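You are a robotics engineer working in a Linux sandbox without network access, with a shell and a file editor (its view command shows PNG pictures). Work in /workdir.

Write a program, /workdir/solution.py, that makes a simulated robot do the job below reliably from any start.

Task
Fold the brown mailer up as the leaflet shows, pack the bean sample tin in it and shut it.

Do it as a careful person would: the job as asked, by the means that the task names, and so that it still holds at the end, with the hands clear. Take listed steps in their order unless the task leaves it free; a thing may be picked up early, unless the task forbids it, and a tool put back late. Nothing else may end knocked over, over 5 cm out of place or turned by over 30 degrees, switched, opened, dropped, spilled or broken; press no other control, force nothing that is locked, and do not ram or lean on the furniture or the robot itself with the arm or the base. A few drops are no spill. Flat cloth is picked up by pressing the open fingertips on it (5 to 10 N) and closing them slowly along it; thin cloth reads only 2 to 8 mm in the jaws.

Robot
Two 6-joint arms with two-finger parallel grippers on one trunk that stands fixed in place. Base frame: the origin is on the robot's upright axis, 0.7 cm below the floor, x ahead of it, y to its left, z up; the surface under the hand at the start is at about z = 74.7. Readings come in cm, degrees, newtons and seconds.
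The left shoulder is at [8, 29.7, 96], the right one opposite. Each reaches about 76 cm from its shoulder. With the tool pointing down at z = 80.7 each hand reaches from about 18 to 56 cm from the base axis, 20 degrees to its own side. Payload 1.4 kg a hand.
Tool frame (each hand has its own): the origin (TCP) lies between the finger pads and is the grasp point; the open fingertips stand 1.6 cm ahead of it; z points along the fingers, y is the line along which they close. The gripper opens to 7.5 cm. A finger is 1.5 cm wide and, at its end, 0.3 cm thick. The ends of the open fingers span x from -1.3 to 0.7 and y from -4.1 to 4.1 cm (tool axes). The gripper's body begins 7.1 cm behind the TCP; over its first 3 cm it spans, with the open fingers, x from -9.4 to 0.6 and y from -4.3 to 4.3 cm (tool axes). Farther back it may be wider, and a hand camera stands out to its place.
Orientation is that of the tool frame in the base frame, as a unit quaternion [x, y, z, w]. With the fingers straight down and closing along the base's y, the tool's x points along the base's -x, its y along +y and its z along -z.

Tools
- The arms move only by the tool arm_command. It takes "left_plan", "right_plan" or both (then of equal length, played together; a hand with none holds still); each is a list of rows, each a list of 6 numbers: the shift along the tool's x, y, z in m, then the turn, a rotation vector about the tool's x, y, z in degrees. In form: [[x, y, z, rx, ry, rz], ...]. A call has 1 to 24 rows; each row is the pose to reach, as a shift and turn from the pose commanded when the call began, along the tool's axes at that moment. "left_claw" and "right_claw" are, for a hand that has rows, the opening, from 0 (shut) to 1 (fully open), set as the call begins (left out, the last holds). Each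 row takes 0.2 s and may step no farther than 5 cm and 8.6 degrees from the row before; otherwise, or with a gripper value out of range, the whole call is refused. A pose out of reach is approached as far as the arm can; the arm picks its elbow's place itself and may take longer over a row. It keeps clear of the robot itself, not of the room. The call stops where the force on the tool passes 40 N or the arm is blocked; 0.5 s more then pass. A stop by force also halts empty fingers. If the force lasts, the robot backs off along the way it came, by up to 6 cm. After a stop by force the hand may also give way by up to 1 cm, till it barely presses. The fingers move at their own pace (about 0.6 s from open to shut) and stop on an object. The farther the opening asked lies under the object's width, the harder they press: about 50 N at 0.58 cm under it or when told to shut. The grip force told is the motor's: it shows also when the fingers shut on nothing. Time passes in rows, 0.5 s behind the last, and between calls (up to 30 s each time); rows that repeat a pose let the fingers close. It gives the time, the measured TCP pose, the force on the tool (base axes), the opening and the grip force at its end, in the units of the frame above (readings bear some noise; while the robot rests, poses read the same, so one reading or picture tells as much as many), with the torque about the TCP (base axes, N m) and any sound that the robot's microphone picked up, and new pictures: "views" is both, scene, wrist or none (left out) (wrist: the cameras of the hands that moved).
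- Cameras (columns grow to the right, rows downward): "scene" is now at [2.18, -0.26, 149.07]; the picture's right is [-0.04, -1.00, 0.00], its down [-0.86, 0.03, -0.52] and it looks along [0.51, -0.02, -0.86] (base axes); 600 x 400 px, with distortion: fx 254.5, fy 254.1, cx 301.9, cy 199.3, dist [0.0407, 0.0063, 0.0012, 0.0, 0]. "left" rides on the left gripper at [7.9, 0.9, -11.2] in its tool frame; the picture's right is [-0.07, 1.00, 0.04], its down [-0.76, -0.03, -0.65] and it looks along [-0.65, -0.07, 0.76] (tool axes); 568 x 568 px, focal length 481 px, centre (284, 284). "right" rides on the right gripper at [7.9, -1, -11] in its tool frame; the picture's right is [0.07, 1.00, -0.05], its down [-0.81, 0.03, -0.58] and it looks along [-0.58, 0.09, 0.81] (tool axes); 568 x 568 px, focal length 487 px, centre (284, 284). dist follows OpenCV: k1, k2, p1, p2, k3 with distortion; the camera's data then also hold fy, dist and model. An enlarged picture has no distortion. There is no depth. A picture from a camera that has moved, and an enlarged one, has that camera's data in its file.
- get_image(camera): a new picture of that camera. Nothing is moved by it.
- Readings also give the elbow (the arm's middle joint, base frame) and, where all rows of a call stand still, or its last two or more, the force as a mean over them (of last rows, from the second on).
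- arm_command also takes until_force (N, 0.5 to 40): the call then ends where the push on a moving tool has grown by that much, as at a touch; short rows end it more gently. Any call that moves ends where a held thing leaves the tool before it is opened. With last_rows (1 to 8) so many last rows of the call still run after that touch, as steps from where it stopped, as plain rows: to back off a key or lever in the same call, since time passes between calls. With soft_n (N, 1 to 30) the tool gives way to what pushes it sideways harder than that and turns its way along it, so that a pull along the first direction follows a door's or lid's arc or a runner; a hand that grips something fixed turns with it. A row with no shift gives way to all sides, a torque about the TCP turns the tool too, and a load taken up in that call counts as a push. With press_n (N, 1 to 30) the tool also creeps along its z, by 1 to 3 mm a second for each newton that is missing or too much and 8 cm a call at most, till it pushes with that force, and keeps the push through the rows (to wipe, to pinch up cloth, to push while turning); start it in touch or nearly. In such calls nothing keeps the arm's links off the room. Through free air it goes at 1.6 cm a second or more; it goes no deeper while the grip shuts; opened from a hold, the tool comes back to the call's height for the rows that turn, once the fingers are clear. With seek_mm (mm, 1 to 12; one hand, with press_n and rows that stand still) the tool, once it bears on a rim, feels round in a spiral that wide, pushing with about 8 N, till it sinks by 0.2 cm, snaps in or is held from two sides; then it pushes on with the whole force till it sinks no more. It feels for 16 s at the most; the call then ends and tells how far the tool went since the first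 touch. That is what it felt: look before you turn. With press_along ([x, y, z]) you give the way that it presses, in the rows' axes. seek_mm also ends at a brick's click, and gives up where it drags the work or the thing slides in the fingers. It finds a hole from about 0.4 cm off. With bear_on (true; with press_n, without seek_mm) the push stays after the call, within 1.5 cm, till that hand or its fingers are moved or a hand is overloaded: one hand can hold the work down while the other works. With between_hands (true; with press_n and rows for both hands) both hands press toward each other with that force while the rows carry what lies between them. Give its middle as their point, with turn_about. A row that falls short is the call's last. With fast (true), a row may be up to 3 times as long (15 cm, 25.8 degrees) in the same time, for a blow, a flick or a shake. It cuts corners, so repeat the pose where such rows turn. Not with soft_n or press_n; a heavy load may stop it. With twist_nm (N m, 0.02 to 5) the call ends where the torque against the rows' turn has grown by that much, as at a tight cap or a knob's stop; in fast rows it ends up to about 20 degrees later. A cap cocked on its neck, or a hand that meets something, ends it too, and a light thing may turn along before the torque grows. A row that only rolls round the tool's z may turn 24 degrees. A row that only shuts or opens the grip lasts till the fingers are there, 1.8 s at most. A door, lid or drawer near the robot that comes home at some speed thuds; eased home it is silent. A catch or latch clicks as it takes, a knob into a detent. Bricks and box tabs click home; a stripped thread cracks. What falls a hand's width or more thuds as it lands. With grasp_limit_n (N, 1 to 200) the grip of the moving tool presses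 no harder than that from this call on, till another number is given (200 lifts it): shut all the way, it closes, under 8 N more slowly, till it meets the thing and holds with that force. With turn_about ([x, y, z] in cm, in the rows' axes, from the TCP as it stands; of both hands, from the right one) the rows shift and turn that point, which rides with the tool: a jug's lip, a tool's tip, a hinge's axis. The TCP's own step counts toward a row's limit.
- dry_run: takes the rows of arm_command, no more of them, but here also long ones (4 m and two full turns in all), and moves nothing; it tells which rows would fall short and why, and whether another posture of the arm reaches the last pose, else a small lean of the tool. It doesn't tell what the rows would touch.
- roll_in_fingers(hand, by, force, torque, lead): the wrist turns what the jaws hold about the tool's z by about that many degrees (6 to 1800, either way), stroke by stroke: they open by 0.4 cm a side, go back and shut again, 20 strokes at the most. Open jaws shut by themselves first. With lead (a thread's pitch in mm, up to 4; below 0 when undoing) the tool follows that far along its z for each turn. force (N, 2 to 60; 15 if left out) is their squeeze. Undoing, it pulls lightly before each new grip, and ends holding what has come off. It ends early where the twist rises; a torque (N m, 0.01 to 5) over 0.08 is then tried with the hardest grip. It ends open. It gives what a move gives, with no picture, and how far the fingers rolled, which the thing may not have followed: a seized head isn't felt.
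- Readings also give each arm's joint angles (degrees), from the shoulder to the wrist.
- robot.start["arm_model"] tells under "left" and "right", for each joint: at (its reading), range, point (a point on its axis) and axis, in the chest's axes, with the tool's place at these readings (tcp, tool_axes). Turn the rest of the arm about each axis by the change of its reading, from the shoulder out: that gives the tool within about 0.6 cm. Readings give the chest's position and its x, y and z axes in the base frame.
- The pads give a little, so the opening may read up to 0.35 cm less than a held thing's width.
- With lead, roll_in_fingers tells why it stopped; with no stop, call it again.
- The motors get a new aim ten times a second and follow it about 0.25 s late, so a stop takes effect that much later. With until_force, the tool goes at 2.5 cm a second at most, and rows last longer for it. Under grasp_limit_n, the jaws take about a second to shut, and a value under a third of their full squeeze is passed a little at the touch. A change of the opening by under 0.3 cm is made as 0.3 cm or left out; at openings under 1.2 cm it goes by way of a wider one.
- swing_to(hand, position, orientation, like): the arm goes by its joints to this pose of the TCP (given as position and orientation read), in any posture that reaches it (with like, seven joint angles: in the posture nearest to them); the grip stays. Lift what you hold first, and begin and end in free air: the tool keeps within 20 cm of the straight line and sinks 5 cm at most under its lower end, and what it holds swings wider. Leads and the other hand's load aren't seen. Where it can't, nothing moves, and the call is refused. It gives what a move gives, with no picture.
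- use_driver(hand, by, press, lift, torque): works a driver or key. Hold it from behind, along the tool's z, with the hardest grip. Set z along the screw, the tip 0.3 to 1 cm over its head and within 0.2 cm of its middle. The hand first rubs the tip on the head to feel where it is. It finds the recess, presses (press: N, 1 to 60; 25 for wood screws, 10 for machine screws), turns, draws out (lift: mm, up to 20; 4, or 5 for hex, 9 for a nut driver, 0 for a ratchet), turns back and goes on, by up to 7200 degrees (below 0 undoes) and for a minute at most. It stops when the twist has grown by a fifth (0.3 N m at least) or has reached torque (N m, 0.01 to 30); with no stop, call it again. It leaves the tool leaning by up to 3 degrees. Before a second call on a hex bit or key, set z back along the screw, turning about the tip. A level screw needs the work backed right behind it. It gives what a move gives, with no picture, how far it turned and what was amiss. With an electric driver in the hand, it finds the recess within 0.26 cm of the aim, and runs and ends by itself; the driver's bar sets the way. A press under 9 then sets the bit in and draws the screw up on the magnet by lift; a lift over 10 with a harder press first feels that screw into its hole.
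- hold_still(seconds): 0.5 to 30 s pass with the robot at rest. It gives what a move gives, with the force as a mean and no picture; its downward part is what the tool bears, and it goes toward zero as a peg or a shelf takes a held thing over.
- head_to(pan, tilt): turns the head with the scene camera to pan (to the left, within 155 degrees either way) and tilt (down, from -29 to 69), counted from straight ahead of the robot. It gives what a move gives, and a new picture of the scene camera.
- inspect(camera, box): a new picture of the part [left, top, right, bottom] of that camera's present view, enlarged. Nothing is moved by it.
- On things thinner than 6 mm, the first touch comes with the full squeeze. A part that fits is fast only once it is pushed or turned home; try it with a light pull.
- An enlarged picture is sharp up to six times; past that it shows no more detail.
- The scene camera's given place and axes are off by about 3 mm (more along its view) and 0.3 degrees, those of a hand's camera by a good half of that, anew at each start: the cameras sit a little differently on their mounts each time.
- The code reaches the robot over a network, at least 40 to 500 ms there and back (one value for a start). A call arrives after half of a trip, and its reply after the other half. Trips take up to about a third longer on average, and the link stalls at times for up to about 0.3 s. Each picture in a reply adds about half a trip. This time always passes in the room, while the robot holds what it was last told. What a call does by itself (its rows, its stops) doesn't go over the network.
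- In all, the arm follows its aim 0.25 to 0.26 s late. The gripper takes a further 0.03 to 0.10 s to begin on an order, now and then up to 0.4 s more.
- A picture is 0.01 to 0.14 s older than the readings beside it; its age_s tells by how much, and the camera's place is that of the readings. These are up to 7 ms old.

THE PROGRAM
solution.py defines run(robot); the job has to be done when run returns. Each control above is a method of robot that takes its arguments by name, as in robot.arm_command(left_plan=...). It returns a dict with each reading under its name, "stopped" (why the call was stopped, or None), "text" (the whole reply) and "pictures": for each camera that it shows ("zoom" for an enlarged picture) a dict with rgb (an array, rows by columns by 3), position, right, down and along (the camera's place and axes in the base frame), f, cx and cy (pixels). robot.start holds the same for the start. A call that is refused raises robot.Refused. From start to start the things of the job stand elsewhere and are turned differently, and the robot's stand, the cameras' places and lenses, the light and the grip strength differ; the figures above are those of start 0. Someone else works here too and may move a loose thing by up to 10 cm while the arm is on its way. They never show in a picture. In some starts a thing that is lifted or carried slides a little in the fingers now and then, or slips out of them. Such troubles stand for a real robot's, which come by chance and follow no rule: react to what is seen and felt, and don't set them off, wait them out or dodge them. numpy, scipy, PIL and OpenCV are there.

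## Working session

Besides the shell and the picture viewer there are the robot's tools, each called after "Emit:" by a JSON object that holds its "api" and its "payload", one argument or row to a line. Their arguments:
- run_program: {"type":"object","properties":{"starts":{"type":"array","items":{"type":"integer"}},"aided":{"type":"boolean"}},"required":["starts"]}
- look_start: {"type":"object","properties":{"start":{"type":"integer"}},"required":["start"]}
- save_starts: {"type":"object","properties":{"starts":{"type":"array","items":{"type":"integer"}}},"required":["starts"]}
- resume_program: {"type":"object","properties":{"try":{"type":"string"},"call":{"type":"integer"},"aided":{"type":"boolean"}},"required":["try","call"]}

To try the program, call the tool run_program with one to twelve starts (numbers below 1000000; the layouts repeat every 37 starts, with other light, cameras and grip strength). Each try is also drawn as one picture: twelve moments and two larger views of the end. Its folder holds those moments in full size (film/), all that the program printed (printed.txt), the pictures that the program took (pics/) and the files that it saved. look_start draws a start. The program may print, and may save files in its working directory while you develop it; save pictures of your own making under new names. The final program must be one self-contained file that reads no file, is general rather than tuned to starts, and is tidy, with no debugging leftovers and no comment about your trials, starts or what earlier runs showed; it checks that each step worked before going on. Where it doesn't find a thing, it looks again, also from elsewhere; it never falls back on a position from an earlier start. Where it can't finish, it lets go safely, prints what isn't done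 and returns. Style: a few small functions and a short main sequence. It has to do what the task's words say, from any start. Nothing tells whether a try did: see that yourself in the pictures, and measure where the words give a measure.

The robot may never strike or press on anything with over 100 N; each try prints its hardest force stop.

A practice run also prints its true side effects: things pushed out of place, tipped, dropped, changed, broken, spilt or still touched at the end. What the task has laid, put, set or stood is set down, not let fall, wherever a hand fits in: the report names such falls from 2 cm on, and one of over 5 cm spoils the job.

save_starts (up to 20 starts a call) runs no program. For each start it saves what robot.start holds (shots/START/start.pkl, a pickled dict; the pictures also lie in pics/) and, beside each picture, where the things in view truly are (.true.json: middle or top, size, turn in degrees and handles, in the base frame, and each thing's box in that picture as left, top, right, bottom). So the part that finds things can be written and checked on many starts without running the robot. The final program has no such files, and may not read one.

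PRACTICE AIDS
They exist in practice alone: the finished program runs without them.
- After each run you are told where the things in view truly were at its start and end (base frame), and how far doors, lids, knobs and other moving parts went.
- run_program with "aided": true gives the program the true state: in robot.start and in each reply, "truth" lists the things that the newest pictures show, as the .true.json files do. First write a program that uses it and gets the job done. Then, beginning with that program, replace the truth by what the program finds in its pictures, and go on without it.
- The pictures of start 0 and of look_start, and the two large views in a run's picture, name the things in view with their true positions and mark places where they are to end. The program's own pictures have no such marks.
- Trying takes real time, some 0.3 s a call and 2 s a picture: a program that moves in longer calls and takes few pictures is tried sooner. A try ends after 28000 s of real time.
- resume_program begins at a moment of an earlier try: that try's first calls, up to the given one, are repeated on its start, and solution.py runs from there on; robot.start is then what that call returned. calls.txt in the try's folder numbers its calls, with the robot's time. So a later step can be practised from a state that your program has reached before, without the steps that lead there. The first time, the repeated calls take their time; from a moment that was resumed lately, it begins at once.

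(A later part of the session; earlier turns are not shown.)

```bash
cd /workdir && cat m1_geom.py m2_motion.py m3_model.py m5_bench.py
```

```text
"""Fold the brown mailer as its leaflet shows, pack the bean sample tin and shut it.

Lengths are in cm, angles in degrees, forces in N. A hand's position is that of its fingertips.
The mailer's own axes: U to its right, V towards its lid, Z up, from the table under its middle.
"""
import re
from collections import namedtuple
from contextlib import suppress
from itertools import islice, product, starmap

import cv2
import numpy as np
from scipy.ndimage import map_coordinates
from scipy.optimize import least_squares
from scipy.spatial import ConvexHull
from scipy.spatial.distance import cdist
from scipy.spatial.transform import Rotation

U, V, Z = np.eye(3)
NIL, NOTHING = np.zeros(3), np.zeros((0, 4))
Pose = namedtuple('Pose', 'p R force', defaults=[NIL])


class Failed(Exception):
    """A step could not be done."""


# ---------------------------------------------------------------- geometry

def sin(a):
    return np.sin(np.radians(a))


def cos(a):
    return np.cos(np.radians(a))


def atan(y, x):
    return np.degrees(np.arctan2(y, x))


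def norm(v):
    return np.linalg.norm(v, axis=-1)


def unit(v):
    return np.asarray(v, float) / norm(v)[..., None]


def turn(vector):
    return cv2.Rodrigues(np.radians(np.asarray(vector, float)))[0]


def turn_of(R):
    return Rotation.from_matrix(R).as_rotvec(degrees=True)


def axes(z, x):
    """The orientation with this z axis whose x axis is nearest to x."""
    z = unit(z)
    y = unit(np.cross(z, x))
    return np.column_stack([np.cross(y, z), y, z])


def between(a, b, count):
    """So many even steps from pose a to pose b, without a itself."""
    swing = turn_of(a.R.T @ b.R)
    return [Pose(a.p + k * (b.p - a.p), a.R @ turn(k * swing), a.force + k * (b.force - a.force))
            for k in np.arange(1, count + 1) / count]


def step_count(a, b, shift, angle):
    return int(max(norm(b.p - a.p) / shift, norm(turn_of(a.R.T @ b.R)) / angle, norm(b.force - a.force) / 4)) + 1


# ---------------------------------------------------------------- the arms

UPPER_ARM, FOREARM, WRIST, ELBOW_BEND = 26.4, 25.22, 7.39, 14.1
TOOL = np.array([4.4, 0, 18.4])
TCP_TO_TIP = 1.6
MOUNT_FRONT, MOUNT_TOP, MOUNT_SHADOW = 15.5, 89.3, 22
JOINT_LOW = np.array([-148, -88, 2, -88, 2, -118])
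JOINT_HIGH = np.array([173, 118, 175, 88, 178, 118])


def shoulder(side):
    return np.array([6, 30 * side, 96.])


def inverse(side, p, R):
    """Joint angles for a pose, and how far they are from the nearest limit."""
    d = p - R @ TOOL - shoulder(side)
    heading = atan(d[1], d[0])
    out, across, _ = turn(heading * Z).T
    pitch = atan(R[:, 2] @ out, R[2, 2]) % 360
    yaw = np.degrees(np.arcsin(np.clip(R[:, 2] @ across, -1, 1)))
    r, h = d @ out - 2 - WRIST * sin(pitch), d[2] - WRIST * cos(pitch)
    fold = (r * r + h * h - UPPER_ARM ** 2 - FOREARM ** 2) / (2 * UPPER_ARM * FOREARM)
    elbow = np.degrees(np.arccos(np.clip(fold, -1, cos(14))))
    lift = atan(r, h) - atan(FOREARM * sin(elbow), UPPER_ARM + FOREARM * cos(elbow))
    x = cos(pitch) * out - sin(pitch) * Z
    q = np.array([-side * heading, lift, elbow + ELBOW_BEND, pitch - lift - elbow - ELBOW_BEND,
                  90 + side * yaw, side * atan(x @ R[:, 1], x @ R[:, 0])])
    return q, min(*(q - JOINT_LOW), *(JOINT_HIGH - q), 5 * (UPPER_ARM + FOREARM - np.hypot(r, h)), 5 * (d @ out - 8))


def forward(side, q):
    """Position and orientation at these joint angles, with the joints' places and axes."""
    out, across, _ = turn(-side * q[0] * Z).T
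    pitch = q[1:4].sum()
    slopes = np.array([90, q[1], q[1] + q[2] - ELBOW_BEND, pitch, pitch + 90])[:, None]
    links = sin(slopes) * out + cos(slopes) * Z
    places = shoulder(side) + np.cumsum([NIL, *links[:4] * [[2], [UPPER_ARM], [FOREARM], [WRIST]], NIL], 0)
    R = np.column_stack([links[4], across, links[3]]) @ turn(side * (90 - q[4]) * U) @ turn(-side * q[5] * Z)
    return (places[-1] + R @ TOOL, R, places,
            np.array([-side * Z, across, across, across, -side * links[4], -side * R[:, 2]]))


def hand_balls(gap):
    """Balls (x, y, z, radius) that make up a gripper and its camera, in the hand's axes."""
    finger = [(0, .15, .5, .5), (0, .3, 1.5, .6), (-1.3, .3, 1.5, .6), *((x, .45, 3, .75) for x in (-.1, -1.5, -2.8)),
              *((x, 1, 5, 1.1) for x in (-.5, -2.5, -4.6)), *((x, 1.4, 7, 1.5) for x in (-.8, -3.2, -5.6, -8))]
    return np.array([(x, s * (gap / 2 + y), -back, r) for s in (1, -1) for x, y, back, r in finger]
                    + [(x, y, -9.1, 1.9) for x in (-1, -4.4, -7.8) for y in (-3, 0, 3)]
                    + [(-4.4, 0, -back, 3.1) for back in (12, 15, 18.4)]
                    + [(1, 0, -13.5, 1.3), (4, 0, -13.5, 1.3), (7.9, 0, -12.7, 2.5)])


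SHUT_HAND = hand_balls(0)


def arm_balls(side, q, gap):
    p, R, places, spins = forward(side, q)
    hand = SHUT_HAND.copy()
    hand[:26, 1] += np.sign(hand[:26, 1]) * gap / 2
    hand[:, :3] = p + hand[:, :3] @ R.T
    limb = [*np.linspace(places[2], places[3], 6), places[4] + 5.5 * side * spins[4]]
    return np.vstack([hand, np.column_stack([limb, [6.5, 5, 4.5, 4.5, 4.5, 4.5, 3.8]])])


def ball_gap(some, others):
    return (cdist(some[:, :3], others[:, :3]) - some[:, 3:] - others[:, 3]).min(initial=99)



def mount_gap(balls):
    x, _, z, r = balls.T
    return min(np.hypot(np.maximum(x - MOUNT_FRONT, 0), np.maximum(z - MOUNT_TOP, 0)) - r) - 1.5

STIFFNESS = np.radians([80, 80, 80, 10, 10, 10]) * 100
FRICTION = np.array([.42, 1.65, 1.0, 1.4, 1.1, 1.0])
PLAY, FLEX = np.array([.16, .1, 0, .15, .22, .33]), .06
USUAL_ERRORS = -.45 * np.isin(np.arange(24), (8, 9))
ERROR_SPREAD = np.repeat([2.5, 2.5, .3, .3, .6, .2, .15, .2], 3)
MID_JOINTS = np.array([25, 35, 75, 65, 90, 0])


class Arm:
    """One soft arm: where it truly is, and what to command so that it gets to a pose."""

    def __init__(self, name, side, reading):
        self.name, self.side = name, side
        self.errors, self.friction, self.sag = USUAL_ERRORS, FRICTION, np.zeros(6)
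        self.load, self.contact, self.unsure = NOTHING, NIL, False
        self.take(reading)
        self.command = self.read
        self.goal = self.pose()

    def take(self, reading):
        R = Rotation.from_quat(reading[self.name + '_orientation']).as_matrix()
        self.read = Pose(reading[self.name + '_position'] + TCP_TO_TIP * R[:, 2], R)
        self.gap = reading[self.name + '_finger_gap']
        self.q = inverse(self.side, *self.read[:2])[0]

    def dead_band(self, q):
        return self.friction * [1, np.clip(.6 + .65 * sin(q[1]), .5, 1.3), 1, 1, 1, 1]

    def lag(self):
        return inverse(self.side, *self.command[:2])[0] - self.q + self.sag

    def link_angles(self):
        free = np.clip(self.lag(), -FRICTION, FRICTION)
        return self.q - PLAY * free / FRICTION - FLEX * (self.lag() - free)

    def corrected(self, q, errors):
        """The true pose at these angles; errors are joint zeros, joint gains, the shoulder's shift and tilt."""
        p, R = forward(self.side, q + errors[:6] + errors[6:12] * (q - MID_JOINTS) / 50)[:2]
        tilt = turn(errors[15:18])
        return Pose(tilt @ (p - shoulder(self.side)) + shoulder(self.side) + errors[12:15], tilt @ R)

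    def pose(self):
        return self.corrected(self.link_angles(), self.errors)

    def angles_for(self, pose):
        back, root = turn(-self.errors[15:18]), shoulder(self.side)
        q, margin = inverse(self.side, back @ (pose.p - self.errors[12:15] - root) + root, back @ pose.R)
        return q - self.errors[:6] - self.errors[6:12] * (q - MID_JOINTS) / 50, margin

    def balls(self, pose, gap=None):
        load = np.column_stack([pose.p + self.load[:, :3] @ pose.R.T, self.load[:, 3]])
        return np.vstack([arm_balls(self.side, inverse(self.side, *pose[:2])[0], self.gap if gap is None else gap), load])

    def body(self):
        """The arm's balls where it is and where it is told to be, with a wide berth round the forearm."""
        balls = np.vstack([self.balls(self.pose()), self.balls(self.command)])
        return balls + (balls > 4) * [0, 0, 0, 5]

    def learn_friction(self, rests):
        """Fit each joint's friction and sag to how far it trailed its command at these rests."""
        bands = np.array([self.dead_band(q) * np.sign(lag) * (abs(lag) > .4 * self.dead_band(q)) for q, lag in rests])
        lags = np.array([lag for _, lag in rests]) * (bands != 0)
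        terms = [np.column_stack([band, band != 0]) for band in bands.T]
        scale, bias = np.transpose([np.linalg.solve(A.T @ A + np.eye(2), A.T @ extra)
                                    for A, extra in zip(terms, (lags - bands).T)])
        self.friction, self.sag = self.friction * (1 + scale), self.sag - bias

    def strain(self, q, force):
        p, R, places, spins = forward(self.side, q)
        return np.cross(spins, p + R @ self.contact - places) @ force / STIFFNESS

    def commands(self, path):
        """Poses to command along a path: each joint leads by its friction and by the force wanted."""
        last, way, found = None, np.zeros(6), []
        for pose in path:
            q = self.angles_for(pose)[0]
            strain = self.strain(q, pose.force)
            q = q + FLEX * strain
            way, last = way if last is None else np.clip(.7 * way + (q - last) / .08, -1, 1), q
            lead = way * self.dead_band(q) + strain
            q = np.clip(q + lead + PLAY * np.clip(lead / FRICTION, -1, 1) - self.sag, JOINT_LOW, JOINT_HIGH)
            found.append(Pose(*forward(self.side, q)[:2], pose.force))
        return found

    def rows(self, commands):
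        p, R, _ = self.command
        return [[*((R.T @ (c.p - TCP_TO_TIP * c.R[:, 2] - p) + TCP_TO_TIP * Z) / 100).tolist(),
                 *turn_of(R.T @ c.R).tolist()] for c in commands]


def in_rows(aims):
    """The aims for one or both arms after the first, with steps between them no longer than a row may be."""
    rows = aims[:1]
    for aim in aims[1:]:
        count = max(step_count(a, b, 4.6, 8.4) for a, b in zip(rows[-1], aim))
        rows += zip(*(between(a, b, count) for a, b in zip(rows[-1], aim)))
    return rows[1:]


class Rig:
    """The robot with both arms."""

    def __init__(self, robot):
        self.robot = robot
        self.arms = self.left, self.right = Arm('left', 1, robot.start), Arm('right', -1, robot.start)
        self.reply, self.clicks = robot.start, 0

    def take(self, reply):
        self.reply = reply
        self.clicks += sum(line.count('click') for line in reply['text'].split('\n') if 'heard' in line)
        for arm in self.arms:
            arm.take(reply)
        return reply

    def move(self, ways, step=2.5, gap=None, **options):
        """Lead each arm of ways through its poses, in step with the other. False if they were stopped."""
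        paths = {arm: [arm.goal if arm.goal.force.any() else arm.pose()] for arm in ways}
        for k in range(max(map(len, ways.values()))):
            goals = {arm: way[min(k, len(way) - 1)] for arm, way in ways.items()}
            count = max(step_count(paths[arm][-1], goals[arm], step, 2 + 1.5 * step) for arm in ways)
            for arm in ways:
                paths[arm] += between(paths[arm][-1], goals[arm], count)
                arm.goal = goals[arm]
        for path in paths.values():
            path.insert(-1, between(*path[-2:], 4)[2])
        aims = list(zip(*(arm.commands(paths[arm])[1:] for arm in ways)))
        if gap is not None:
            options[next(iter(ways)).name + '_claw'] = min(1., gap / 7.5)
        while aims:
            aims = in_rows([[arm.command for arm in ways]] + aims)
            if self.send(dict(zip(ways, zip(*aims[:24]))), options):
                aims = aims[24:]
            elif (slip := re.search(r'row (\d+).*left the tool', self.reply['text'])) and not any(len(arm.load) for arm in ways):
                aims = aims[int(slip[1]) - 1:]
            else:
                return False
        return True

    def send(self, commands, options):
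        plans = {arm.name + '_plan': arm.rows(poses) for arm, poses in commands.items()}
        reply = self.take(self.robot.arm_command(**plans, **options))
        short = re.search(r'(\w+) hand out of reach.*?row (\d+)', reply['text'])
        for arm, poses in commands.items():
            arm.command = poses[int(short[2]) - 1 if short else -1]
        if not (reply['stopped'] or short):
            return True
        for arm in self.arms:
            arm.command, arm.unsure = arm.read if reply['stopped'] or short[1] == arm.name else arm.command, True
        return False

    def swing(self, arm, q):
        """Go to these joint angles through free air; after that the commanded pose is known for sure."""
        pose = Pose(*forward(arm.side, q)[:2])
        self.take(self.robot.swing_to(hand=arm.name, position=(pose.p - TCP_TO_TIP * pose.R[:, 2]).tolist(),
                                      orientation=Rotation.from_matrix(pose.R).as_quat().tolist(),
                                      like=np.insert(q, 2, 0).tolist()))
        arm.command, arm.goal, arm.unsure = pose, arm.pose(), False


# ---------------------------------------------------------------- the mailer

TABLE_GUESS = 74.2
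TIN, LABEL = (12.5, 5.5, 3.4), (4.4, 7.5)
CARD = .3
HALF_WIDTH, HALF_DEPTH, WALL = 10.85, 6.65, 6.25
Panel = namedtuple('Panel', 'parent hinge out corners')


def make_panels():
    """Each panel of the flat blank: its parent, a point of its crease, the way it extends, its corners."""
    def both(half):
        return half + [(-u, v) for u, v in half[::-1]]

    ear = [(10.5, 6.95), (16.3, 6.95), (16.65, 7.3), (16.65, 11.15), (14.2, 12.48), (10.5, 12.73)]
    table = {
        'base': (None, NIL, NIL, both([(10.85, -6.65), (10.85, 6.65)])),
        'front': ('base', 6.65, -V, both([(.4, -11.93), (.85, -12.28), (1.05, -12.9), (10.5, -12.9), (10.5, -6.65)])),
        'back': ('base', 6.65, V, both([(10.5, 6.65), (10.5, 12.9)])),
        'lid': ('back', 12.9, V, both([(9.7, 12.9), (9.7, 25.85)])),
        'tuck': ('lid', 25.85, V, both([(9.25, 25.85), (9.25, 29.3), (9.08, 30.2), (8.58, 30.93), (7.85, 31.43),
                                        (6.95, 31.6)]))}
    for side, s in (('right ', 1), ('left ', -1)):
        for name, (parent, crease, corners) in {
            'outer': ('base', 10.85, [(10.85, -6.65), (11.3, -6.8), (17.1, -6.8), (17.1, 6.8), (11.3, 6.8),
                                      (10.85, 6.65)]),
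            'top': (side + 'outer', 17.1, [(17.1, -6.4), (17.8, -6.4), (17.8, 6.4), (17.1, 6.4)]),
            'inner': (side + 'top', 17.8, [(u, v) for v, u in both([(6.4, 17.8), (6.08, 23.85), (4.75, 23.85),
                                                                    (4.5, 24.15), (2.45, 24.15), (2.2, 23.85)])]),
            'back ear': ('back', 10.5, ear),
            'front ear': ('front', 10.5, [(u, -v) for u, v in ear]),
            'wing': ('lid', 9.7, [(9.7, 13.2), (10.6, 13.36), (11.5, 13.85), (12.4, 14.62), (13.3, 15.72),
                                  (14.2, 17.1), (15.05, 18.7), (15.05, 23.35), (9.7, 25.25)])}.items():
            table[side + name] = (parent, crease, s * U, [(s * u, v) for u, v in corners])
    return {name: Panel(parent, crease * out + CARD / 2 * Z, out, np.array([(u, v, CARD / 2) for u, v in corners]))
            for name, (parent, crease, out, corners) in table.items()}


def rim_points(corners):
    return np.vstack([np.linspace(a, b, int(norm(b - a)) + 1, endpoint=False)
                      for a, b in zip(corners, np.roll(corners, -1, 0))])


def cover(corners):
    """Points spread over a panel and along its rim."""
    inside = [(u, v, CARD / 2) for u, v in product(np.arange(-24, 32, 1.2), repeat=2)
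              if cv2.pointPolygonTest(np.float32(corners[:, :2]), (u, v), True) > .5]
    return np.array([*rim_points(corners), *inside])


PANELS = make_panels()
COVER = {name: cover(panel.corners) for name, panel in PANELS.items()}


def family(name):
    """A panel and all that hangs on it."""
    return [name] + [kin for child in PANELS if PANELS[child].parent == name for kin in family(child)]


RIMS = {name: ConvexHull(np.vstack([PANELS[kin].corners[:, :2] for kin in family(name)])).equations for name in PANELS}


class Mailer:
    """Where the mailer lies (x, y, the table's z, yaw) and how far each crease is folded."""

    def __init__(self, place, folds=None):
        self.place, self.folds = np.array(place, float), dict(folds or dict.fromkeys(PANELS, 0.))

    def world(self, points):
        return self.place[:3] + points @ turn(self.place[3] * Z).T

    def local(self, points):
        return (points - self.place[:3]) @ turn(self.place[3] * Z)

    def hand(self, pose):
        R = turn(self.place[3] * Z)
        return Pose(self.world(pose.p), R @ pose.R, R @ pose.force)

    def folded(self, name, points):
        """Where points of a panel of the flat blank are now, in the mailer's axes."""
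        while name != 'base':
            panel = PANELS[name]
            points = panel.hinge + (points - panel.hinge) @ turn(self.folds[name] * np.cross(panel.out, Z)).T
            name = panel.parent
        return points

    def frames(self):
        """How each panel is turned and shifted from its place in the flat blank."""
        found = {'base': (np.eye(3), NIL)}
        for name, (parent, hinge, out, _) in list(PANELS.items())[1:]:
            R, t = found[parent]
            turned = R @ turn(self.folds[name] * (out[1] * U - out[0] * V))
            found[name] = turned, t + (R - turned) @ hinge
        return map(np.array, zip(*found.values()))

    def bent(self, name, angle):
        return Mailer(self.place, {**self.folds, name: angle})

    def ways(self, name):
        """The way a panel extends now, and the way it goes when it is folded further."""
        root, out, up = self.folded(name, np.array([NIL, PANELS[name].out, Z]))
        return out - root, up - root

    def angle_of(self, name, point):
        """How far a panel would have to be folded to pass through this point."""
        out, up = self.bent(name, 0).ways(name)
        arm = point - self.folded(name, PANELS[name].hinge)
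        return (atan(arm @ up, arm @ out) + 90) % 360 - 90

    def swept(self, name, top):
        return np.vstack([self.bent(name, angle).balls(family(name)) for angle in np.arange(top, self.folds[name], -12)])

    def balls(self, names=PANELS):
        points = np.vstack([self.folded(name, COVER[name]) for name in names])
        points = self.world(points[points[:, 2] > CARD])
        return np.column_stack([points, np.full(len(points), CARD)])


    def footprint(self):
        points = self.world(np.vstack([self.folded(name, COVER[name][::2]) for name in PANELS]) * (U + V) + TIN[2] / 2 * Z)
        return np.column_stack([points, np.full(len(points), CARD)])


def tin_balls(place):
    if place is None:
        return NOTHING
    points = np.array(list(product(np.linspace(-4.8, 4.8, 5), (-1.3, 1.3), [TIN[2] / 2])))
    return np.column_stack([place[:3] + points @ turn(place[3] * Z).T, np.full(len(points), 2.)])

# ---------------------------------------------------------------- the bench

PARKED = np.array([-60, -15, 95, 72, 90, 0])


class Bench(Rig):
    """The robot with all that it knows of the table, the leaflet, the mailer and the tin."""

    def __init__(self, robot):
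        super().__init__(robot)
        self.mailer = Mailer([0, 0, TABLE_GUESS, 0])
        self.tin = self.station = self.edge = self.wide = self.palette = self.holder = self.grip = self.held = None
        self.fence, self.locked, self.tops, self.last_folds = NOTHING, set(), {}, dict(self.mailer.folds)
        self.random = np.random.default_rng(0)

    def inland(self, points):
        """How far points lie from the table's edge."""
        return (points @ self.edge[0] - self.edge[1]).min(-1)

    def things(self):
        return np.vstack([self.fence, tin_balls(self.tin), self.mailer.balls()])

    def other(self, arm):
        return self.left if arm is self.right else self.right

    def room(self, arm, pose, things, touching=False):
        """The least distance of the arm from these things, the robot's mount and the table."""
        balls = arm.balls(pose)
        _, _, z, r = balls.T
        return min(ball_gap(balls, things), mount_gap(balls), (z - r)[r > 1.2 * touching].min() - self.mailer.place[2])

    def route(self, arm, goal):
        """A way through free air, even in the joints, with detours as far as they are needed."""
        other = self.other(arm)
        things = np.vstack([self.things(), other.body() + [0, 0, 0, 2]])
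        ends = np.array([arm.link_angles(), arm.angles_for(goal)[0]])
        rooms = [min(3, self.room(arm, pose, things) - .3) for pose in (arm.pose(), goal)]
        for attempt in range(600 * (arm.angles_for(goal)[1] > -2)):
            detour = self.random.normal(size=(2, 6)) * [1, 1, 1, 1, .6, 1] + [0, -1, 0, 0, 0, 0]
            knots = np.linspace(*ends, 4) + np.pad(detour, ((1, 1), (0, 0))) * min(attempt / 5, 25)
            knots[1:3] = np.clip(knots[1:3], JOINT_LOW + [8, 8, 40, 8, 8, 8], JOINT_HIGH - 8)
            way = [arm.corrected(q, arm.errors) for a, b in zip(knots, knots[1:])
                   for q in np.linspace(a, b, int(max(abs(b - a) / [3, 3, 3, 5, 5, 6])) + 2)[1:]]
            if all(arm.angles_for(pose)[1] > -8 and self.room(arm, pose, things) >
                   min(3, *(r + norm(pose.p - end.p) / 6 for r, end in zip(rooms, (way[0], goal)))) for pose in way):
                return way
        raise Failed(f'the {arm.name} hand finds no free way')

    def travel(self, arm, goal, gap=None, **options):
        arm.contact = NIL
        if gap is not None and abs(gap - arm.gap) > .3:
            self.move({arm: [arm.goal]}, gap=gap)
        if not self.move({arm: self.route(arm, goal)}, step=4.4, **options):
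            raise Failed(f'the {arm.name} hand was stopped on its way')

    def park(self, *arms):
        for arm in arms:
            overstretched = self.reply[arm.name + '_joint angles'][3] < ELBOW_BEND
            if max(abs(arm.q - PARKED)) > 6 and not overstretched:
                self.travel(arm, arm.corrected(PARKED, arm.errors))
            if arm.unsure or overstretched or max(abs(arm.lag())) > 4:
                print('  SWING', arm.name, arm.lag())
                self.swing(arm, PARKED)

    def look_wide(self, pan=12, tilt=56):
        self.wide = self.take(self.robot.head_to(pan=pan, tilt=tilt))['pictures']['scene']
        return self.wide

    def look_close(self, point, width):
        half = np.array([width / 2, width / 3]) * self.wide['f'] / ((point - self.wide['position']) @ self.wide['along'])
        middle = np.clip(project(self.wide, point), half, [600, 400] - half)
        box = np.r_[middle - half, middle + half].astype(int).tolist()
        self.seen = self.robot.inspect(camera='scene', box=box)
        return self.seen['pictures']['zoom']

    def look_from(self, arm):
        return true_picture(arm, self.robot.get_image(camera=arm.name)['pictures'][arm.name])


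GAZES = (12, 56), (-15, 56), (35, 58), (10, 45)
BLANK_CORNERS = [(s * u, v, 0) for u, v in ((17, -8), (17, 8), (12, 14), (10, 25)) for s in (1, -1)]


def find_blank(bench, height_spread=.001):
    for gaze in GAZES:
        place = spot_blank(bench.look_wide(*gaze), bench.mailer.place[2])
        if place is not None:
            pic = bench.look_close(Mailer(place).world(6 * V), 80)
            place, support = fit_blank(pic, place, height_spread)
            if support > 120:
                bench.mailer, bench.palette = Mailer(place), learn_palette(pic, Mailer(place))
                return
    raise Failed('the flat mailer was not found')


def survey(bench):
    """Find the blank, the table's edge, the leaflet and the tin."""
    bench.move({arm: [Pose(*forward(arm.side, q)[:2]) for q in np.linspace(arm.q, [arm.q[0], *PARKED[1:]], 4)]
                for arm in bench.arms}, step=4)
    bench.park(*bench.arms)
    find_blank(bench, 1.5)
    bench.edge, bench.fence = map_table(bench.wide, bench.mailer)
    find_tin(bench)


def find_tin(bench):
    """Look for the tin from the head, and then behind the mailer from the right hand."""
    def views():
        for gaze in GAZES[:2]:
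            for place in spot_tin(bench.look_wide(*gaze), table):
                yield bench.look_close(place[:3] + TIN[2] * Z, 34), place
        for pose in viewpoints(bench, bench.right, 5, [(22, 4, 0), (19, 15, 0), (15, 26, 0), (4, 22, 0)]):
            bench.travel(bench.right, pose)
            pic = bench.look_from(bench.right)
            yield from product([pic], spot_tin(pic, table))
    table, bench.tin = bench.mailer.place[2], None
    bench.tin = next((place for place in starmap(fit_tin, views()) if place is not None), None)
    bench.park(bench.right)
    if bench.tin is None:
        raise Failed('the tin was not found')


def find_both(bench):
    find_blank(bench)
    find_tin(bench)


def viewpoints(bench, arm, count, spots):
    """Poses, as unlike each other as can be, from which the hand's camera sees these spots in the mailer's axes."""
    things, found = bench.things(), []
    for _ in range(1500):
        lean, tilt, roll, distance = bench.random.uniform([-5, -10, -110, 25], [35, 50, 110, 32])
        R = turn(-lean * V) @ turn(-arm.side * tilt * U) @ axes(-Z, -U) @ turn(roll * Z)
        spot = bench.mailer.world(bench.random.choice(spots))
        pose = Pose(spot - R @ ([7.9, 0, -12.7] + distance * unit([-.4, 0, 1])), R)
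        q, margin = arm.angles_for(pose)
        if margin > 10 and bench.inland(spot) > 5 and spot[0] > 26 and bench.room(arm, pose, things) > 4.5:
            found.append((q / [15, 20, 25, 25, 20, 50], pose))
    chosen = [min(found, key=lambda view: norm(view[0] - np.mean([q for q, _ in found], 0)))]
    while len(chosen) < count:
        chosen.append(max(found, key=lambda view: min(norm(view[0] - q) for q, _ in chosen)))
    return [pose for _, pose in chosen[:1] + sorted(chosen[1:], key=lambda view: view[0][5])]


def calibrate(bench, arm, count):
    """Learn how the arm truly stands at its readings, from its camera's pictures of the flat blank."""
    for _ in range(3):
        rests, views, mailer = [], [], bench.mailer
        for pose in viewpoints(bench, arm, count, BLANK_CORNERS):
            bench.travel(arm, pose)
            bench.take(bench.robot.hold_still(seconds=.5))
            rests.append((arm.q, arm.lag()))
            views.append(take_view(arm, mailer, bench.robot.get_image(camera=arm.name)['pictures'][arm.name]))
        bench.park(arm)
        arm.learn_friction(rests)
        find_blank(bench)
        print('  calibrated', arm.name, bench.mailer.place - mailer.place)
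        if max(abs(bench.mailer.place - mailer.place)) < .4 and fit_arm(arm, views) > count / 2:
            return
    raise Failed(f'the {arm.name} arm could not be calibrated')
```

```bash
cd /workdir && cat m6_skills.py m6_tidy.py
```

```text
# ---------------------------------------------------------------- handling card

def tip(point, z, x=-V, force=NIL):
    return Pose(np.array(point, float), axes(z, x), np.array(force, float))


def slant(right, front=0):
    """The way the fingers point when the hand leans so far to the right and to the front."""
    return unit([-sin(right) * cos(front), sin(front), -cos(right) * cos(front)])


def shifted(pose, by, force=NIL):
    return Pose(pose.p + by, pose.R, np.array(force, float))


def backed(pose, by=7):
    return shifted(pose, -by * pose.R[:, 2])


def reach(bench, arm, pose, gap=0):
    bench.travel(arm, bench.mailer.hand(pose), gap)


def bracing(grip, pose):
    """The holding hand's pose that takes up half of the other hand's sideways push."""
    return grip._replace(force=grip.force - .55 * pose.force * (U + V))


def stroke(bench, arm, poses, step=1., **options):
    """Lead a hand through poses that are given in the mailer's axes."""
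    ways = {arm: poses}
    if bench.grip is not None:
        ways[bench.other(arm)] = [bench.grip if bench.held == 'ears' else bracing(bench.grip, pose) for pose in poses]
    if not bench.move({arm: list(map(bench.mailer.hand, way)) for arm, way in ways.items()}, step, **options):
        raise Failed(f'the {arm.name} hand was stopped')


def withdraw(bench, arm, *shifts):
    """Stop pushing, and go by these shifts along the mailer's axes."""
    now = Pose(bench.mailer.local(arm.pose().p), turn(-bench.mailer.place[3] * Z) @ arm.pose().R)
    stroke(bench, arm, [shifted(now, by) for by in np.cumsum([NIL, *shifts], 0)], 1.5)


def pinch(bench, arm, pose, thickness):
    stroke(bench, arm, [pose] * 5, gap=0, grasp_limit_n=200)
    note(bench, 'pinched %.2f' % arm.gap, arm)
    if not .7 * thickness - .11 < arm.gap < thickness + .3:
        raise Failed(f'the card is not in the {arm.name} fingers')


def first_good(options, ease):
    """The first of these options whose ease reaches 1, or else the best one."""
    tried = []
    for option in options:
        tried.append((ease(option), option))
        if tried[-1][0] >= 1:
            break
    return max(tried, key=lambda pair: pair[0])[1]


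def leeway(bench, arm, way):
    """How freely the arm can be led through these poses: 1 is ample, 0 is at a limit."""
    things, way = np.vstack([bench.fence, bench.other(arm).body()]), list(map(bench.mailer.hand, way))
    return min(min(arm.angles_for(pose)[1] / 9, inverse(arm.side, *command[:2])[1] / 7, mount_gap(arm.balls(command)) / 1.5,
                   ball_gap(arm.balls(command), things) / 1.5) for pose, command in zip(way, arm.commands(way)))


HOLD_LEANS = (15, 10), (15, 25), (15, -10), (22, 0), (30, 10), (30, 25), (30, -10), (36, -3), (15, 40), (45, 10), (45, -10), (42, 25)


def blunt(R):
    """Whether shut fingers so turned press with both tips; with one tip under the other they pick up thin sheets."""
    return abs(R[2, 1]) < .53


def hold(bench, arm, spots, way, force, swept=NOTHING):
    """Press the card down at one of these spots, clear of the other hand's way."""
    other, hand = bench.other(arm), bench.mailer.hand
    hardest = max(way, key=lambda pose: norm(pose.force[:2]))
    way = list(map(hand, way))
    passing = np.vstack([other.balls(pose, 2) for pose in (way + other.commands(way))[::-1 - len(way) // 6]]) + [0, 0, 0, 1]
    things = np.vstack([bench.things(), swept, passing])

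    def ease(grip):
        commands = arm.commands([hand(grip), hand(bracing(grip, hardest))])
        margin = min(arm.angles_for(hand(grip))[1], *(inverse(arm.side, *c[:2])[1] for c in commands)) / 4 - 1
        if margin < 0 or bench.inland(hand(grip).p) < 1.5 or max(norm(c.p - hand(grip).p) for c in commands) > 13.5:
            return -9
        balls = np.vstack([arm.balls(c) for c in commands])
        room = min(1, margin, bench.room(arm, hand(grip), things, True), ball_gap(balls, passing), mount_gap(balls))
        return room - 4 * (1 + grip.force[2] / force)
    hands = [axes(slant(-arm.side * right, front), turn(roll * Z) @ -V) for (right, front), roll in
             product(HOLD_LEANS, (0, 30, -30, 60, -60, 90, -90))]
    grip = first_good((Pose(np.array((*spot, CARD)[:3]), R, -force * share * Z)
                       for share, R, spot in product((1, .85, .72, .6), filter(blunt, hands), spots)), ease)
    print('  hold', grip.p[:2], grip.R[:, 2], grip.R[:, 0], round(grip.force[2]), round(ease(grip), 1))
    if ease(grip) < -4:
        raise Failed(f'the {arm.name} hand finds no hold')
    bear_down(bench, arm, grip)


def bear_down(bench, arm, grip):
    reach(bench, arm, shifted(grip, 2.5 * Z))
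    stroke(bench, arm, [shifted(grip, NIL), grip])
    bench.holder, bench.grip = arm, grip


def let_go(bench, upright=False):
    arm, grip, held = bench.holder, bench.grip, bench.held
    bench.holder = bench.grip = bench.held = None
    if held == 'front':
        bench.mailer.folds['front'] = 90 if upright else 48
        grip = front_grip(arm, max(60, bench.mailer.folds['front']))
    if held in ('front', 'side'):
        stroke(bench, arm, [shifted(grip, NIL, -6 * Z)])
        stroke(bench, arm, [shifted(grip, NIL)], gap=4)
    withdraw(bench, arm, -5.5 * (held in ('front', 'side')) * grip.R[:, 2], 3 * Z)


Edge = namedtuple('Edge', 'panel spot R push bend')


def prying(mailer, edge, angle, extra=0):
    bend = edge.bend * min(1, angle / 18) + extra
    return pushing(mailer, edge.panel, angle, (*edge.spot, 0), edge.R, bend, edge.push)


def pry(bench, arm, edge, top):
    """Butt the fingertips against a panel's free edge and carry it up by friction. Gives the angle reached."""
    mailer, out = bench.mailer, PANELS[edge.panel].out
    start = prying(mailer, edge, 0)
    seat = Z if bench.inland(mailer.world(start.p)) > 0 else Z / 8
    reach(bench, arm, shifted(start, 1.8 * out + 3 * Z))
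    stroke(bench, arm, [shifted(start, off * out, -down * seat - inward * out) for off, down, inward in
                        ((1.2, 0, 0), (1.2, 4, 0), (.1, 4, 7), (.1, 8, 3), (.1, 6, edge.push), (0, 0, edge.push))], .7)
    reached, extra = -9, 1
    while extra < 8:
        finger = mailer.local(arm.pose().p)
        angle = mailer.angle_of(edge.panel, finger)
        miss = (finger - prying(mailer, edge, angle).p) @ out
        print('%.0f' % angle, end=' ')
        if abs(miss) > 1.5:
            break
        reached, extra = angle, extra + .5 * (angle < reached + 1)
        if reached > top:
            break
        stroke(bench, arm, [prying(mailer, edge, max(angle, 0) + 4, extra)], .15)
    withdraw(bench, arm, (3 + 6 * (1 - cos(min(reached, 90)))) * out)
    note(bench, 'pried')
    return reached


def pushing(mailer, name, angle, point, R, force, inward=0):
    """The pose that pushes on this point of a panel when that is folded so far."""
    mailer = mailer.bent(name, angle)
    along, up = mailer.ways(name)
    return Pose(mailer.folded(name, np.array(point, float)), R, force * up - inward * along)


def touching(mailer, name, spot, R, force=0):
    """The pose at which the shut fingers, with their tips over this spot of a panel's face, just touch it."""
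    frame = mailer.folded(name, np.array([spot, NIL, U, V, -Z if spot[2] else Z]))
    point, ways = frame[0], frame[2:] - frame[1]
    balls = SHUT_HAND[:, :3] @ (ways @ R).T + (*spot[:2], 0)
    aside = (balls[:, :2] @ RIMS[name][:, :2].T + RIMS[name][:, 2]).max(1, initial=0)
    over = aside < SHUT_HAND[:, 3]
    off = max(balls[over, 2] + np.sqrt(SHUT_HAND[over, 3] ** 2 - aside[over] ** 2))
    return Pose(point - off * ways[2], R, force * ways[2]), off


def cheapest_path(costs, steps):
    """One choice from each row of costs, such that they are least together with the steps between them."""
    total, links = costs[0], []
    for row in costs[1:]:
        links.append((total + steps).argmin(1))
        total = (total + steps).min(1) + row
    path = [total.argmin()]
    for link in links[::-1]:
        path.insert(0, link[path[0]])
    return path


def plan_fold(bench, arm, name, spots, states, doors):
    """Hands' orientations for pushing on these spots of a panel through these states of the mailer.

    They keep clear of all else, and in the states numbered by doors the hand can be drawn back."""
    hands = np.array([axes(slant(-arm.side * out, front), -V + Z) @ turn(roll * Z) for out, front, roll in
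                      product(range(-15, 76, 15), range(-15, 61, 15), range(-120, 121, 20))])

    def strain(pose, things, least):
        margin = arm.angles_for(pose)[1]
        return 99 if margin < least else max(0, 12 + least - margin) / 5 + 2 * max(0, 2 - bench.room(arm, pose, things, True))

    def cost(k, R, things):
        pose, off = touching(states[k], name, spots[k], R)
        found = 99 if off > 5 or pose.p[2] < .2 else off + strain(bench.mailer.hand(pose), things, 6)
        return found + (k in doors and found < 99 and strain(bench.mailer.hand(backed(pose)), things, 1))
    costs, fixed = [], np.vstack([bench.fence, tin_balls(bench.tin), bench.other(arm).body()])
    for k, state in enumerate(states):
        things = np.vstack([fixed, state.balls(set(PANELS) - set(family(name)))])
        costs.append([cost(k, R, things) for R in hands])
    path = cheapest_path(np.array(costs), 4 * np.expm1(3 - np.einsum('aij,bij->ab', hands, hands)))
    print('  plan', name, np.array([row[k] for row, k in zip(costs, path)]), [(k // 78 * 15 - 15, k // 13 % 6 * 15 - 15, k % 13 * 20 - 120) for k in map(int, path[::len(path) // 2 - 1 or 1])])
    if max(row[k] for row, k in zip(costs, path)) > 15:
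        raise Failed(f'the {arm.name} hand has no room at the {name}')
    return hands[path]


Sweep = namedtuple('Sweep', 'name way out rest')


def plan_sweep(bench, arm, name, spot, top, rest, force, by=None, give=None, start=None):
    """Plan to fold a crease to the top angle by a spot of its panel, or of the one named, while another gives way.

    With start, the fingers begin on that spot and slide over to the other."""
    mailer, now, start, by = bench.mailer, bench.mailer.folds[name], np.array(start or spot, float), by or name
    way, radius = np.sign(top - now), (start - PANELS[name].hinge) @ PANELS[name].out
    angles = np.linspace(now - way * (4 + 60 / radius), top, int(abs(top - now) / 14) + 3)
    spots = start + np.clip(way * (angles - now - 10) / 55, 0, 1)[:, None] * (spot - start)
    forces = force * np.clip(way * (angles - now) / (12 + .8 * max(0, now)), 0, 1)
    states = [mailer.bent(name, angle) for angle in angles]
    for (state, spot, force), (kin, stiffness) in product(zip(states, spots, forces), (give or {}).items()):
        lever = state.folded(by, spot) - state.folded(kin, PANELS[kin].hinge)
        state.folds[kin] += np.cross(lever, force * state.ways(by)[1]) @ np.cross(*state.ways(kin)) / stiffness
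    out = max(0, np.argmin(abs(angles - rest)) - 1)
    hands = plan_fold(bench, arm, by, spots, states, (0, out))
    return Sweep(name, [touching(state, by, *push)[0] for state, *push in zip(states, spots, hands, forces)], out, rest)


def sweep(bench, arm, plan):
    """Push a panel as planned, let it spring back to its rest, and draw the fingers off it."""
    name, way, out, rest = plan
    reach(bench, arm, backed(way[0]))
    stroke(bench, arm, way[:1], 1.5)
    follow(bench, arm, way[1:] + way[-1:])
    note(bench, 'top', arm)
    bench.mailer.folds[name] = rest
    stroke(bench, arm, eased(way[:out:-1]) + [backed(way[out], 0), backed(way[out])], 1.5)


def eased(way):
    return [pose._replace(force=pose.force / 2) for pose in way]


def follow(bench, arm, way, watched=U + V + Z):
    """Go through poses one by one, and push harder or softer wherever the fingers trail or run ahead."""
    extra = NIL
    for pose in way:
        arm.goal = arm.pose()._replace(force=arm.goal.force)
        stroke(bench, arm, [shifted(pose, NIL, pose.force + extra)], .7)
        miss = (pose.p - bench.mailer.local(arm.pose().p)) * watched
        extra = np.clip(extra + .9 * np.clip(miss, -1.2, 1.2), -3.5, 3.5)
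        trace(bench, arm, extra)
        if norm(miss) > 2.8:
            raise Failed(f'the {arm.name} hand strayed from its way')


def push_through(bench, arm, way, slack):
    """Go slowly through poses at which the fingers bear on the card, and see that they get to each."""
    for pose in way:
        stroke(bench, arm, [pose], .35)
        note(bench, 'push', arm)
        if norm(bench.mailer.local(arm.pose().p) - pose.p) > slack:
            raise Failed(f'the {arm.name} fingers slid off the card')


# ---------------------------------------------------------------- making room

BEST_STATION = np.array([41, 2, TABLE_GUESS, -90])
RIGHT_HAND_ROOM = np.array([[28, -2, 2, 7], [33, -2, 2, 7]])
DRAG_SPOTS = [*product(['base'], (0, 7, -7), [0]), *product(['back'], (0, 7, -7), [9.5]), *product(['lid'], (0, 7, -7), [19]),
              ('left outer', -14, 0), ('left inner', -21, 0), ('right outer', 14, 0), ('right inner', 21, 0)]


def ridge(arm):
    return np.array([-10.5 * arm.side, 0, WALL + CARD])


def placed(mailer, balls):
    return np.column_stack([mailer.world(balls[:, :3]), balls[:, 3]])


def choose_station(bench):
    """Where the blank should lie: on the table, in reach of both arms, and with room beside the leaflet."""
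    def cost(place):
        mailer = Mailer(place)
        inland = bench.inland(mailer.world(np.array([[12, 0, 0], [9, -5, 0], [-18, -10, 0]])))
        lacks = [2.5 - ball_gap(mailer.footprint(), bench.fence), 3 - min(inland)]
        return np.sum(np.clip(lacks, 0, None) ** 2) + np.sum(((mailer.place - BEST_STATION) / [2, 7, 1, 5]) ** 2)
    return np.array(min(product((40, 41, 42), range(-7, 17), [bench.mailer.place[2]], (-93, -90, -88)), key=cost))


def slide_path(start, goal, clearance):
    """Places along the table from start to goal, by a detour if the straight way has too little clearance."""
    def path(shift, share):
        via = (start + goal) / 2 + [*shift, 0, share * (goal[3] - start[3])]
        return np.vstack([np.linspace(start, via, 6)[:-1], np.linspace(via, goal, 6)])
    wanted = min(1.5, clearance(start), clearance(goal)) - .5
    return first_good((path(*option) for option in product(sorted(product(range(-12, 13, 4), repeat=2), key=norm), (0, .4, -.4))),
                      lambda places: min(map(clearance, places)) - wanted + 1)


def blank_path(bench, things):
    return slide_path(bench.mailer.place, bench.station,
                      lambda place: min(ball_gap(Mailer(place).footprint(), things), bench.inland(place[:3]) - 9))


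def sliding(places, spot, R, force):
    """The poses of a fingertip that bears on a spot of a thing and slides it through these places."""
    points = np.array([Mailer(place).world(np.array(spot)) for place in places])
    pulls = [NIL, *(.42 * step / max(norm(step), .02) for step in np.diff(points, axis=0))]
    return ([Pose(points[0] + 3 * Z, R), Pose(points[0], R)] + [Pose(p, R, force * (pull - Z)) for p, pull in zip(points, pulls)]
            + [Pose(points[-1], R, -force * Z), Pose(points[-1], R), Pose(points[-1] + 3 * Z, R)])


def way_ease(bench, arm, way, scenes):
    """How freely the arm goes along a sliding way; scenes are the things around at its successive places."""
    def ease(pose, command, things):
        things = things[things[:, 2] + things[:, 3] > pose.p[2] + 1]
        return min(arm.angles_for(pose)[1] / 10, bench.room(arm, pose, things, True) / 2.5, bench.inland(pose.p) / 2,
                   mount_gap(arm.balls(command)) / 1.5)
    poses = way[2:-3:2]
    return min(map(ease, poses, arm.commands(poses), scenes[::2]))


def slide(bench, ways):
    """Go along sliding ways, and at their ends pull harder till the fingers have got there."""
    def go(parts):
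        if not bench.move(parts, 1.):
            raise Failed('a hand was stopped while it slid something')
    for arm, way in ways.items():
        bench.travel(arm, way[0], 0)
    go({arm: way[1:3] for arm, way in ways.items()})
    if any(abs(arm.pose().p - way[2].p)[2] > 1.4 for arm, way in ways.items()):
        raise Failed('the fingers did not land on what they were to slide')
    ends = {arm: shifted(way[-4], arm.pose().p - way[2].p, way[-4].force) for arm, way in ways.items()}
    go({arm: way[3:-3] for arm, way in ways.items()})
    for _ in range(6):
        misses = {arm: np.clip(end.p - arm.pose().p, -1, 1) * (U + V) for arm, end in ends.items()}
        if max(map(norm, misses.values())) < .25:
            break
        go({arm: [arm.goal._replace(force=arm.goal.force + 1.3 * miss)] for arm, miss in misses.items()})
    go({arm: [shifted(pose, (arm.pose().p - pose.p) * (U + V), pose.force) for pose in way[-3:]] for arm, way in ways.items()})


def drag_mailer(bench):
    """Press both hands on level parts of the mailer and slide it a part of its way to the station."""
    places = blank_path(bench, np.vstack([bench.fence, tin_balls(bench.tin)]))
    places = places[abs(places[:, 3] - places[0, 3]) < 42]
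    spots = [bench.mailer.folded(name, np.array([u, v, CARD])) for name, u, v in DRAG_SPOTS]
    spots = [spot for spot in spots if spot[2] < 1] + [ridge(arm) for arm in bench.arms if arm.name + ' top' in bench.locked]
    scenes = [np.vstack([bench.fence, Mailer(place, bench.mailer.folds).balls()]) for place in places]

    def ways(arm):
        def ease(way):
            return min(1, way_ease(bench, arm, way, scenes))
        hands = [axes(turn(-90 * Z) @ slant(-20 * arm.side, front), turn(roll * Z) @ -U)
                 for roll, front in product((0, 70, -70), (15, 0, 30))]
        found = [first_good((sliding(places, spot, R, 12) for R in filter(blunt, hands)), ease) for spot in spots]
        return [(way, ease(way)) for way in found]

    def merit(pair):
        (left, a), (right, b) = pair
        gap = min(ball_gap(bench.left.balls(left[k]), bench.right.balls(right[k])) for k in (0, -1))
        return (30 * min(a, b, gap / 9) - abs(norm(left[1].p - right[1].p) - 22)
                - norm(bench.mailer.local((left[1].p + right[1].p) / 2) - 5 * V) / 2)
    (left, _), (right, _) = best = max(product(*map(ways, bench.arms)), key=merit)
    print('  drag', places[-1], bench.mailer.local(left[1].p), bench.mailer.local(right[1].p), round(merit(best)))
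    slide(bench, {bench.left: left, bench.right: right})
    bench.mailer.place = places[-1].copy()
    bench.park(*bench.arms)


def pulling(places, out, lean):
    """Ways on which a fingertip's side bears on the tin and draws it through these places."""
    R = axes(sin(lean) * out - cos(lean) * Z, -out)
    return [sliding(places, TIN[2] * Z, R @ turn(roll * Z), 6) for roll in (80, -80, 60, -60)]


def shoving(places, out, lean):
    """The way on which the fingers' straight edges shove the tin from the first of these places to the last."""
    ahead = unit(places[-1, :3] - places[0, :3])
    rear = abs(ahead @ turn(places[0, 3] * Z)) @ TIN / 2
    start, end = places[[0, -1], :3] - np.outer([rear + 2, TIN[1] / 2], ahead) + 1.9 * Z + lean / 50 * out
    R = axes(sin(lean) * out - cos(lean) * Z, ahead)
    return [Pose(p, R) for p in (start + 5 * Z, start, *np.linspace(start, end, 5), end, end - ahead, end - ahead + 5 * Z)]


def slide_tin(bench, fitness):
    """Pull or shove the tin, as far as one arm can, towards a place whose fitness is 1."""
    def clearance(place, nudge=2.5):
        return min(ball_gap(tin_balls(place), card) + nudge, bench.inland(place[:3]) - 5)

    def ways():
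        for count, lean, arm in product((11, 8, 6, 4), (15, 30, 45, 58), bench.arms[::-1]):
            out, shift = unit((places[count // 3, :3] - shoulder(arm.side)) * (U + V)), (places[count - 1] - places[0])[:3]
            if norm(shift) < 3:
                break
            if max(unit(np.diff(places[:count, :3], axis=0)) @ out) < -.5:
                yield from ((arm, way, 0) for way in pulling(places[:count], out, lean))
            elif norm(shift) < 16 or count == 4:
                for share in 1, .5, 0:
                    aslant = unit(out - share * (out @ unit(shift)) * unit(shift))
                    yield arm, shoving(places[:count], aslant, lean), min(5, 2.1 / sin(lean))
    card = np.vstack([bench.mailer.footprint(), bench.fence])
    goals = [np.array([x, y, *bench.tin[2:]]) for x, y in product(range(30, 76, 2), range(-44, 6, 2))]
    goals = [goal for goal in goals if clearance(goal, 0) > 1 and norm(goal - bench.tin) > 3]
    goals.sort(key=lambda goal: abs(norm(goal[:2] - shoulder(-1)[:2]) - 42) + norm(goal - bench.tin) / 3)
    places = slide_path(bench.tin, first_good(goals, fitness), clearance)
    scenes = [np.vstack([bench.fence, bench.mailer.balls()])] * len(places)
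    arm, way, gap = first_good(ways(), lambda option: way_ease(bench, *option[:2], scenes))
    print('  slide', arm.name, round(gap, 1), bench.tin, way[1].p, way[-2].p, places[-1, :2], way[0].R[2], round(way_ease(bench, arm, way, scenes), 1), round(min(map(clearance, places)), 1))
    if gap:
        bench.travel(arm, way[0], gap)
        bench.move({arm: way[1:]}, 1.)
    else:
        slide(bench, {arm: way})
    bench.tin[:2] = way[-1].p[:2]
    bench.park(arm)
```

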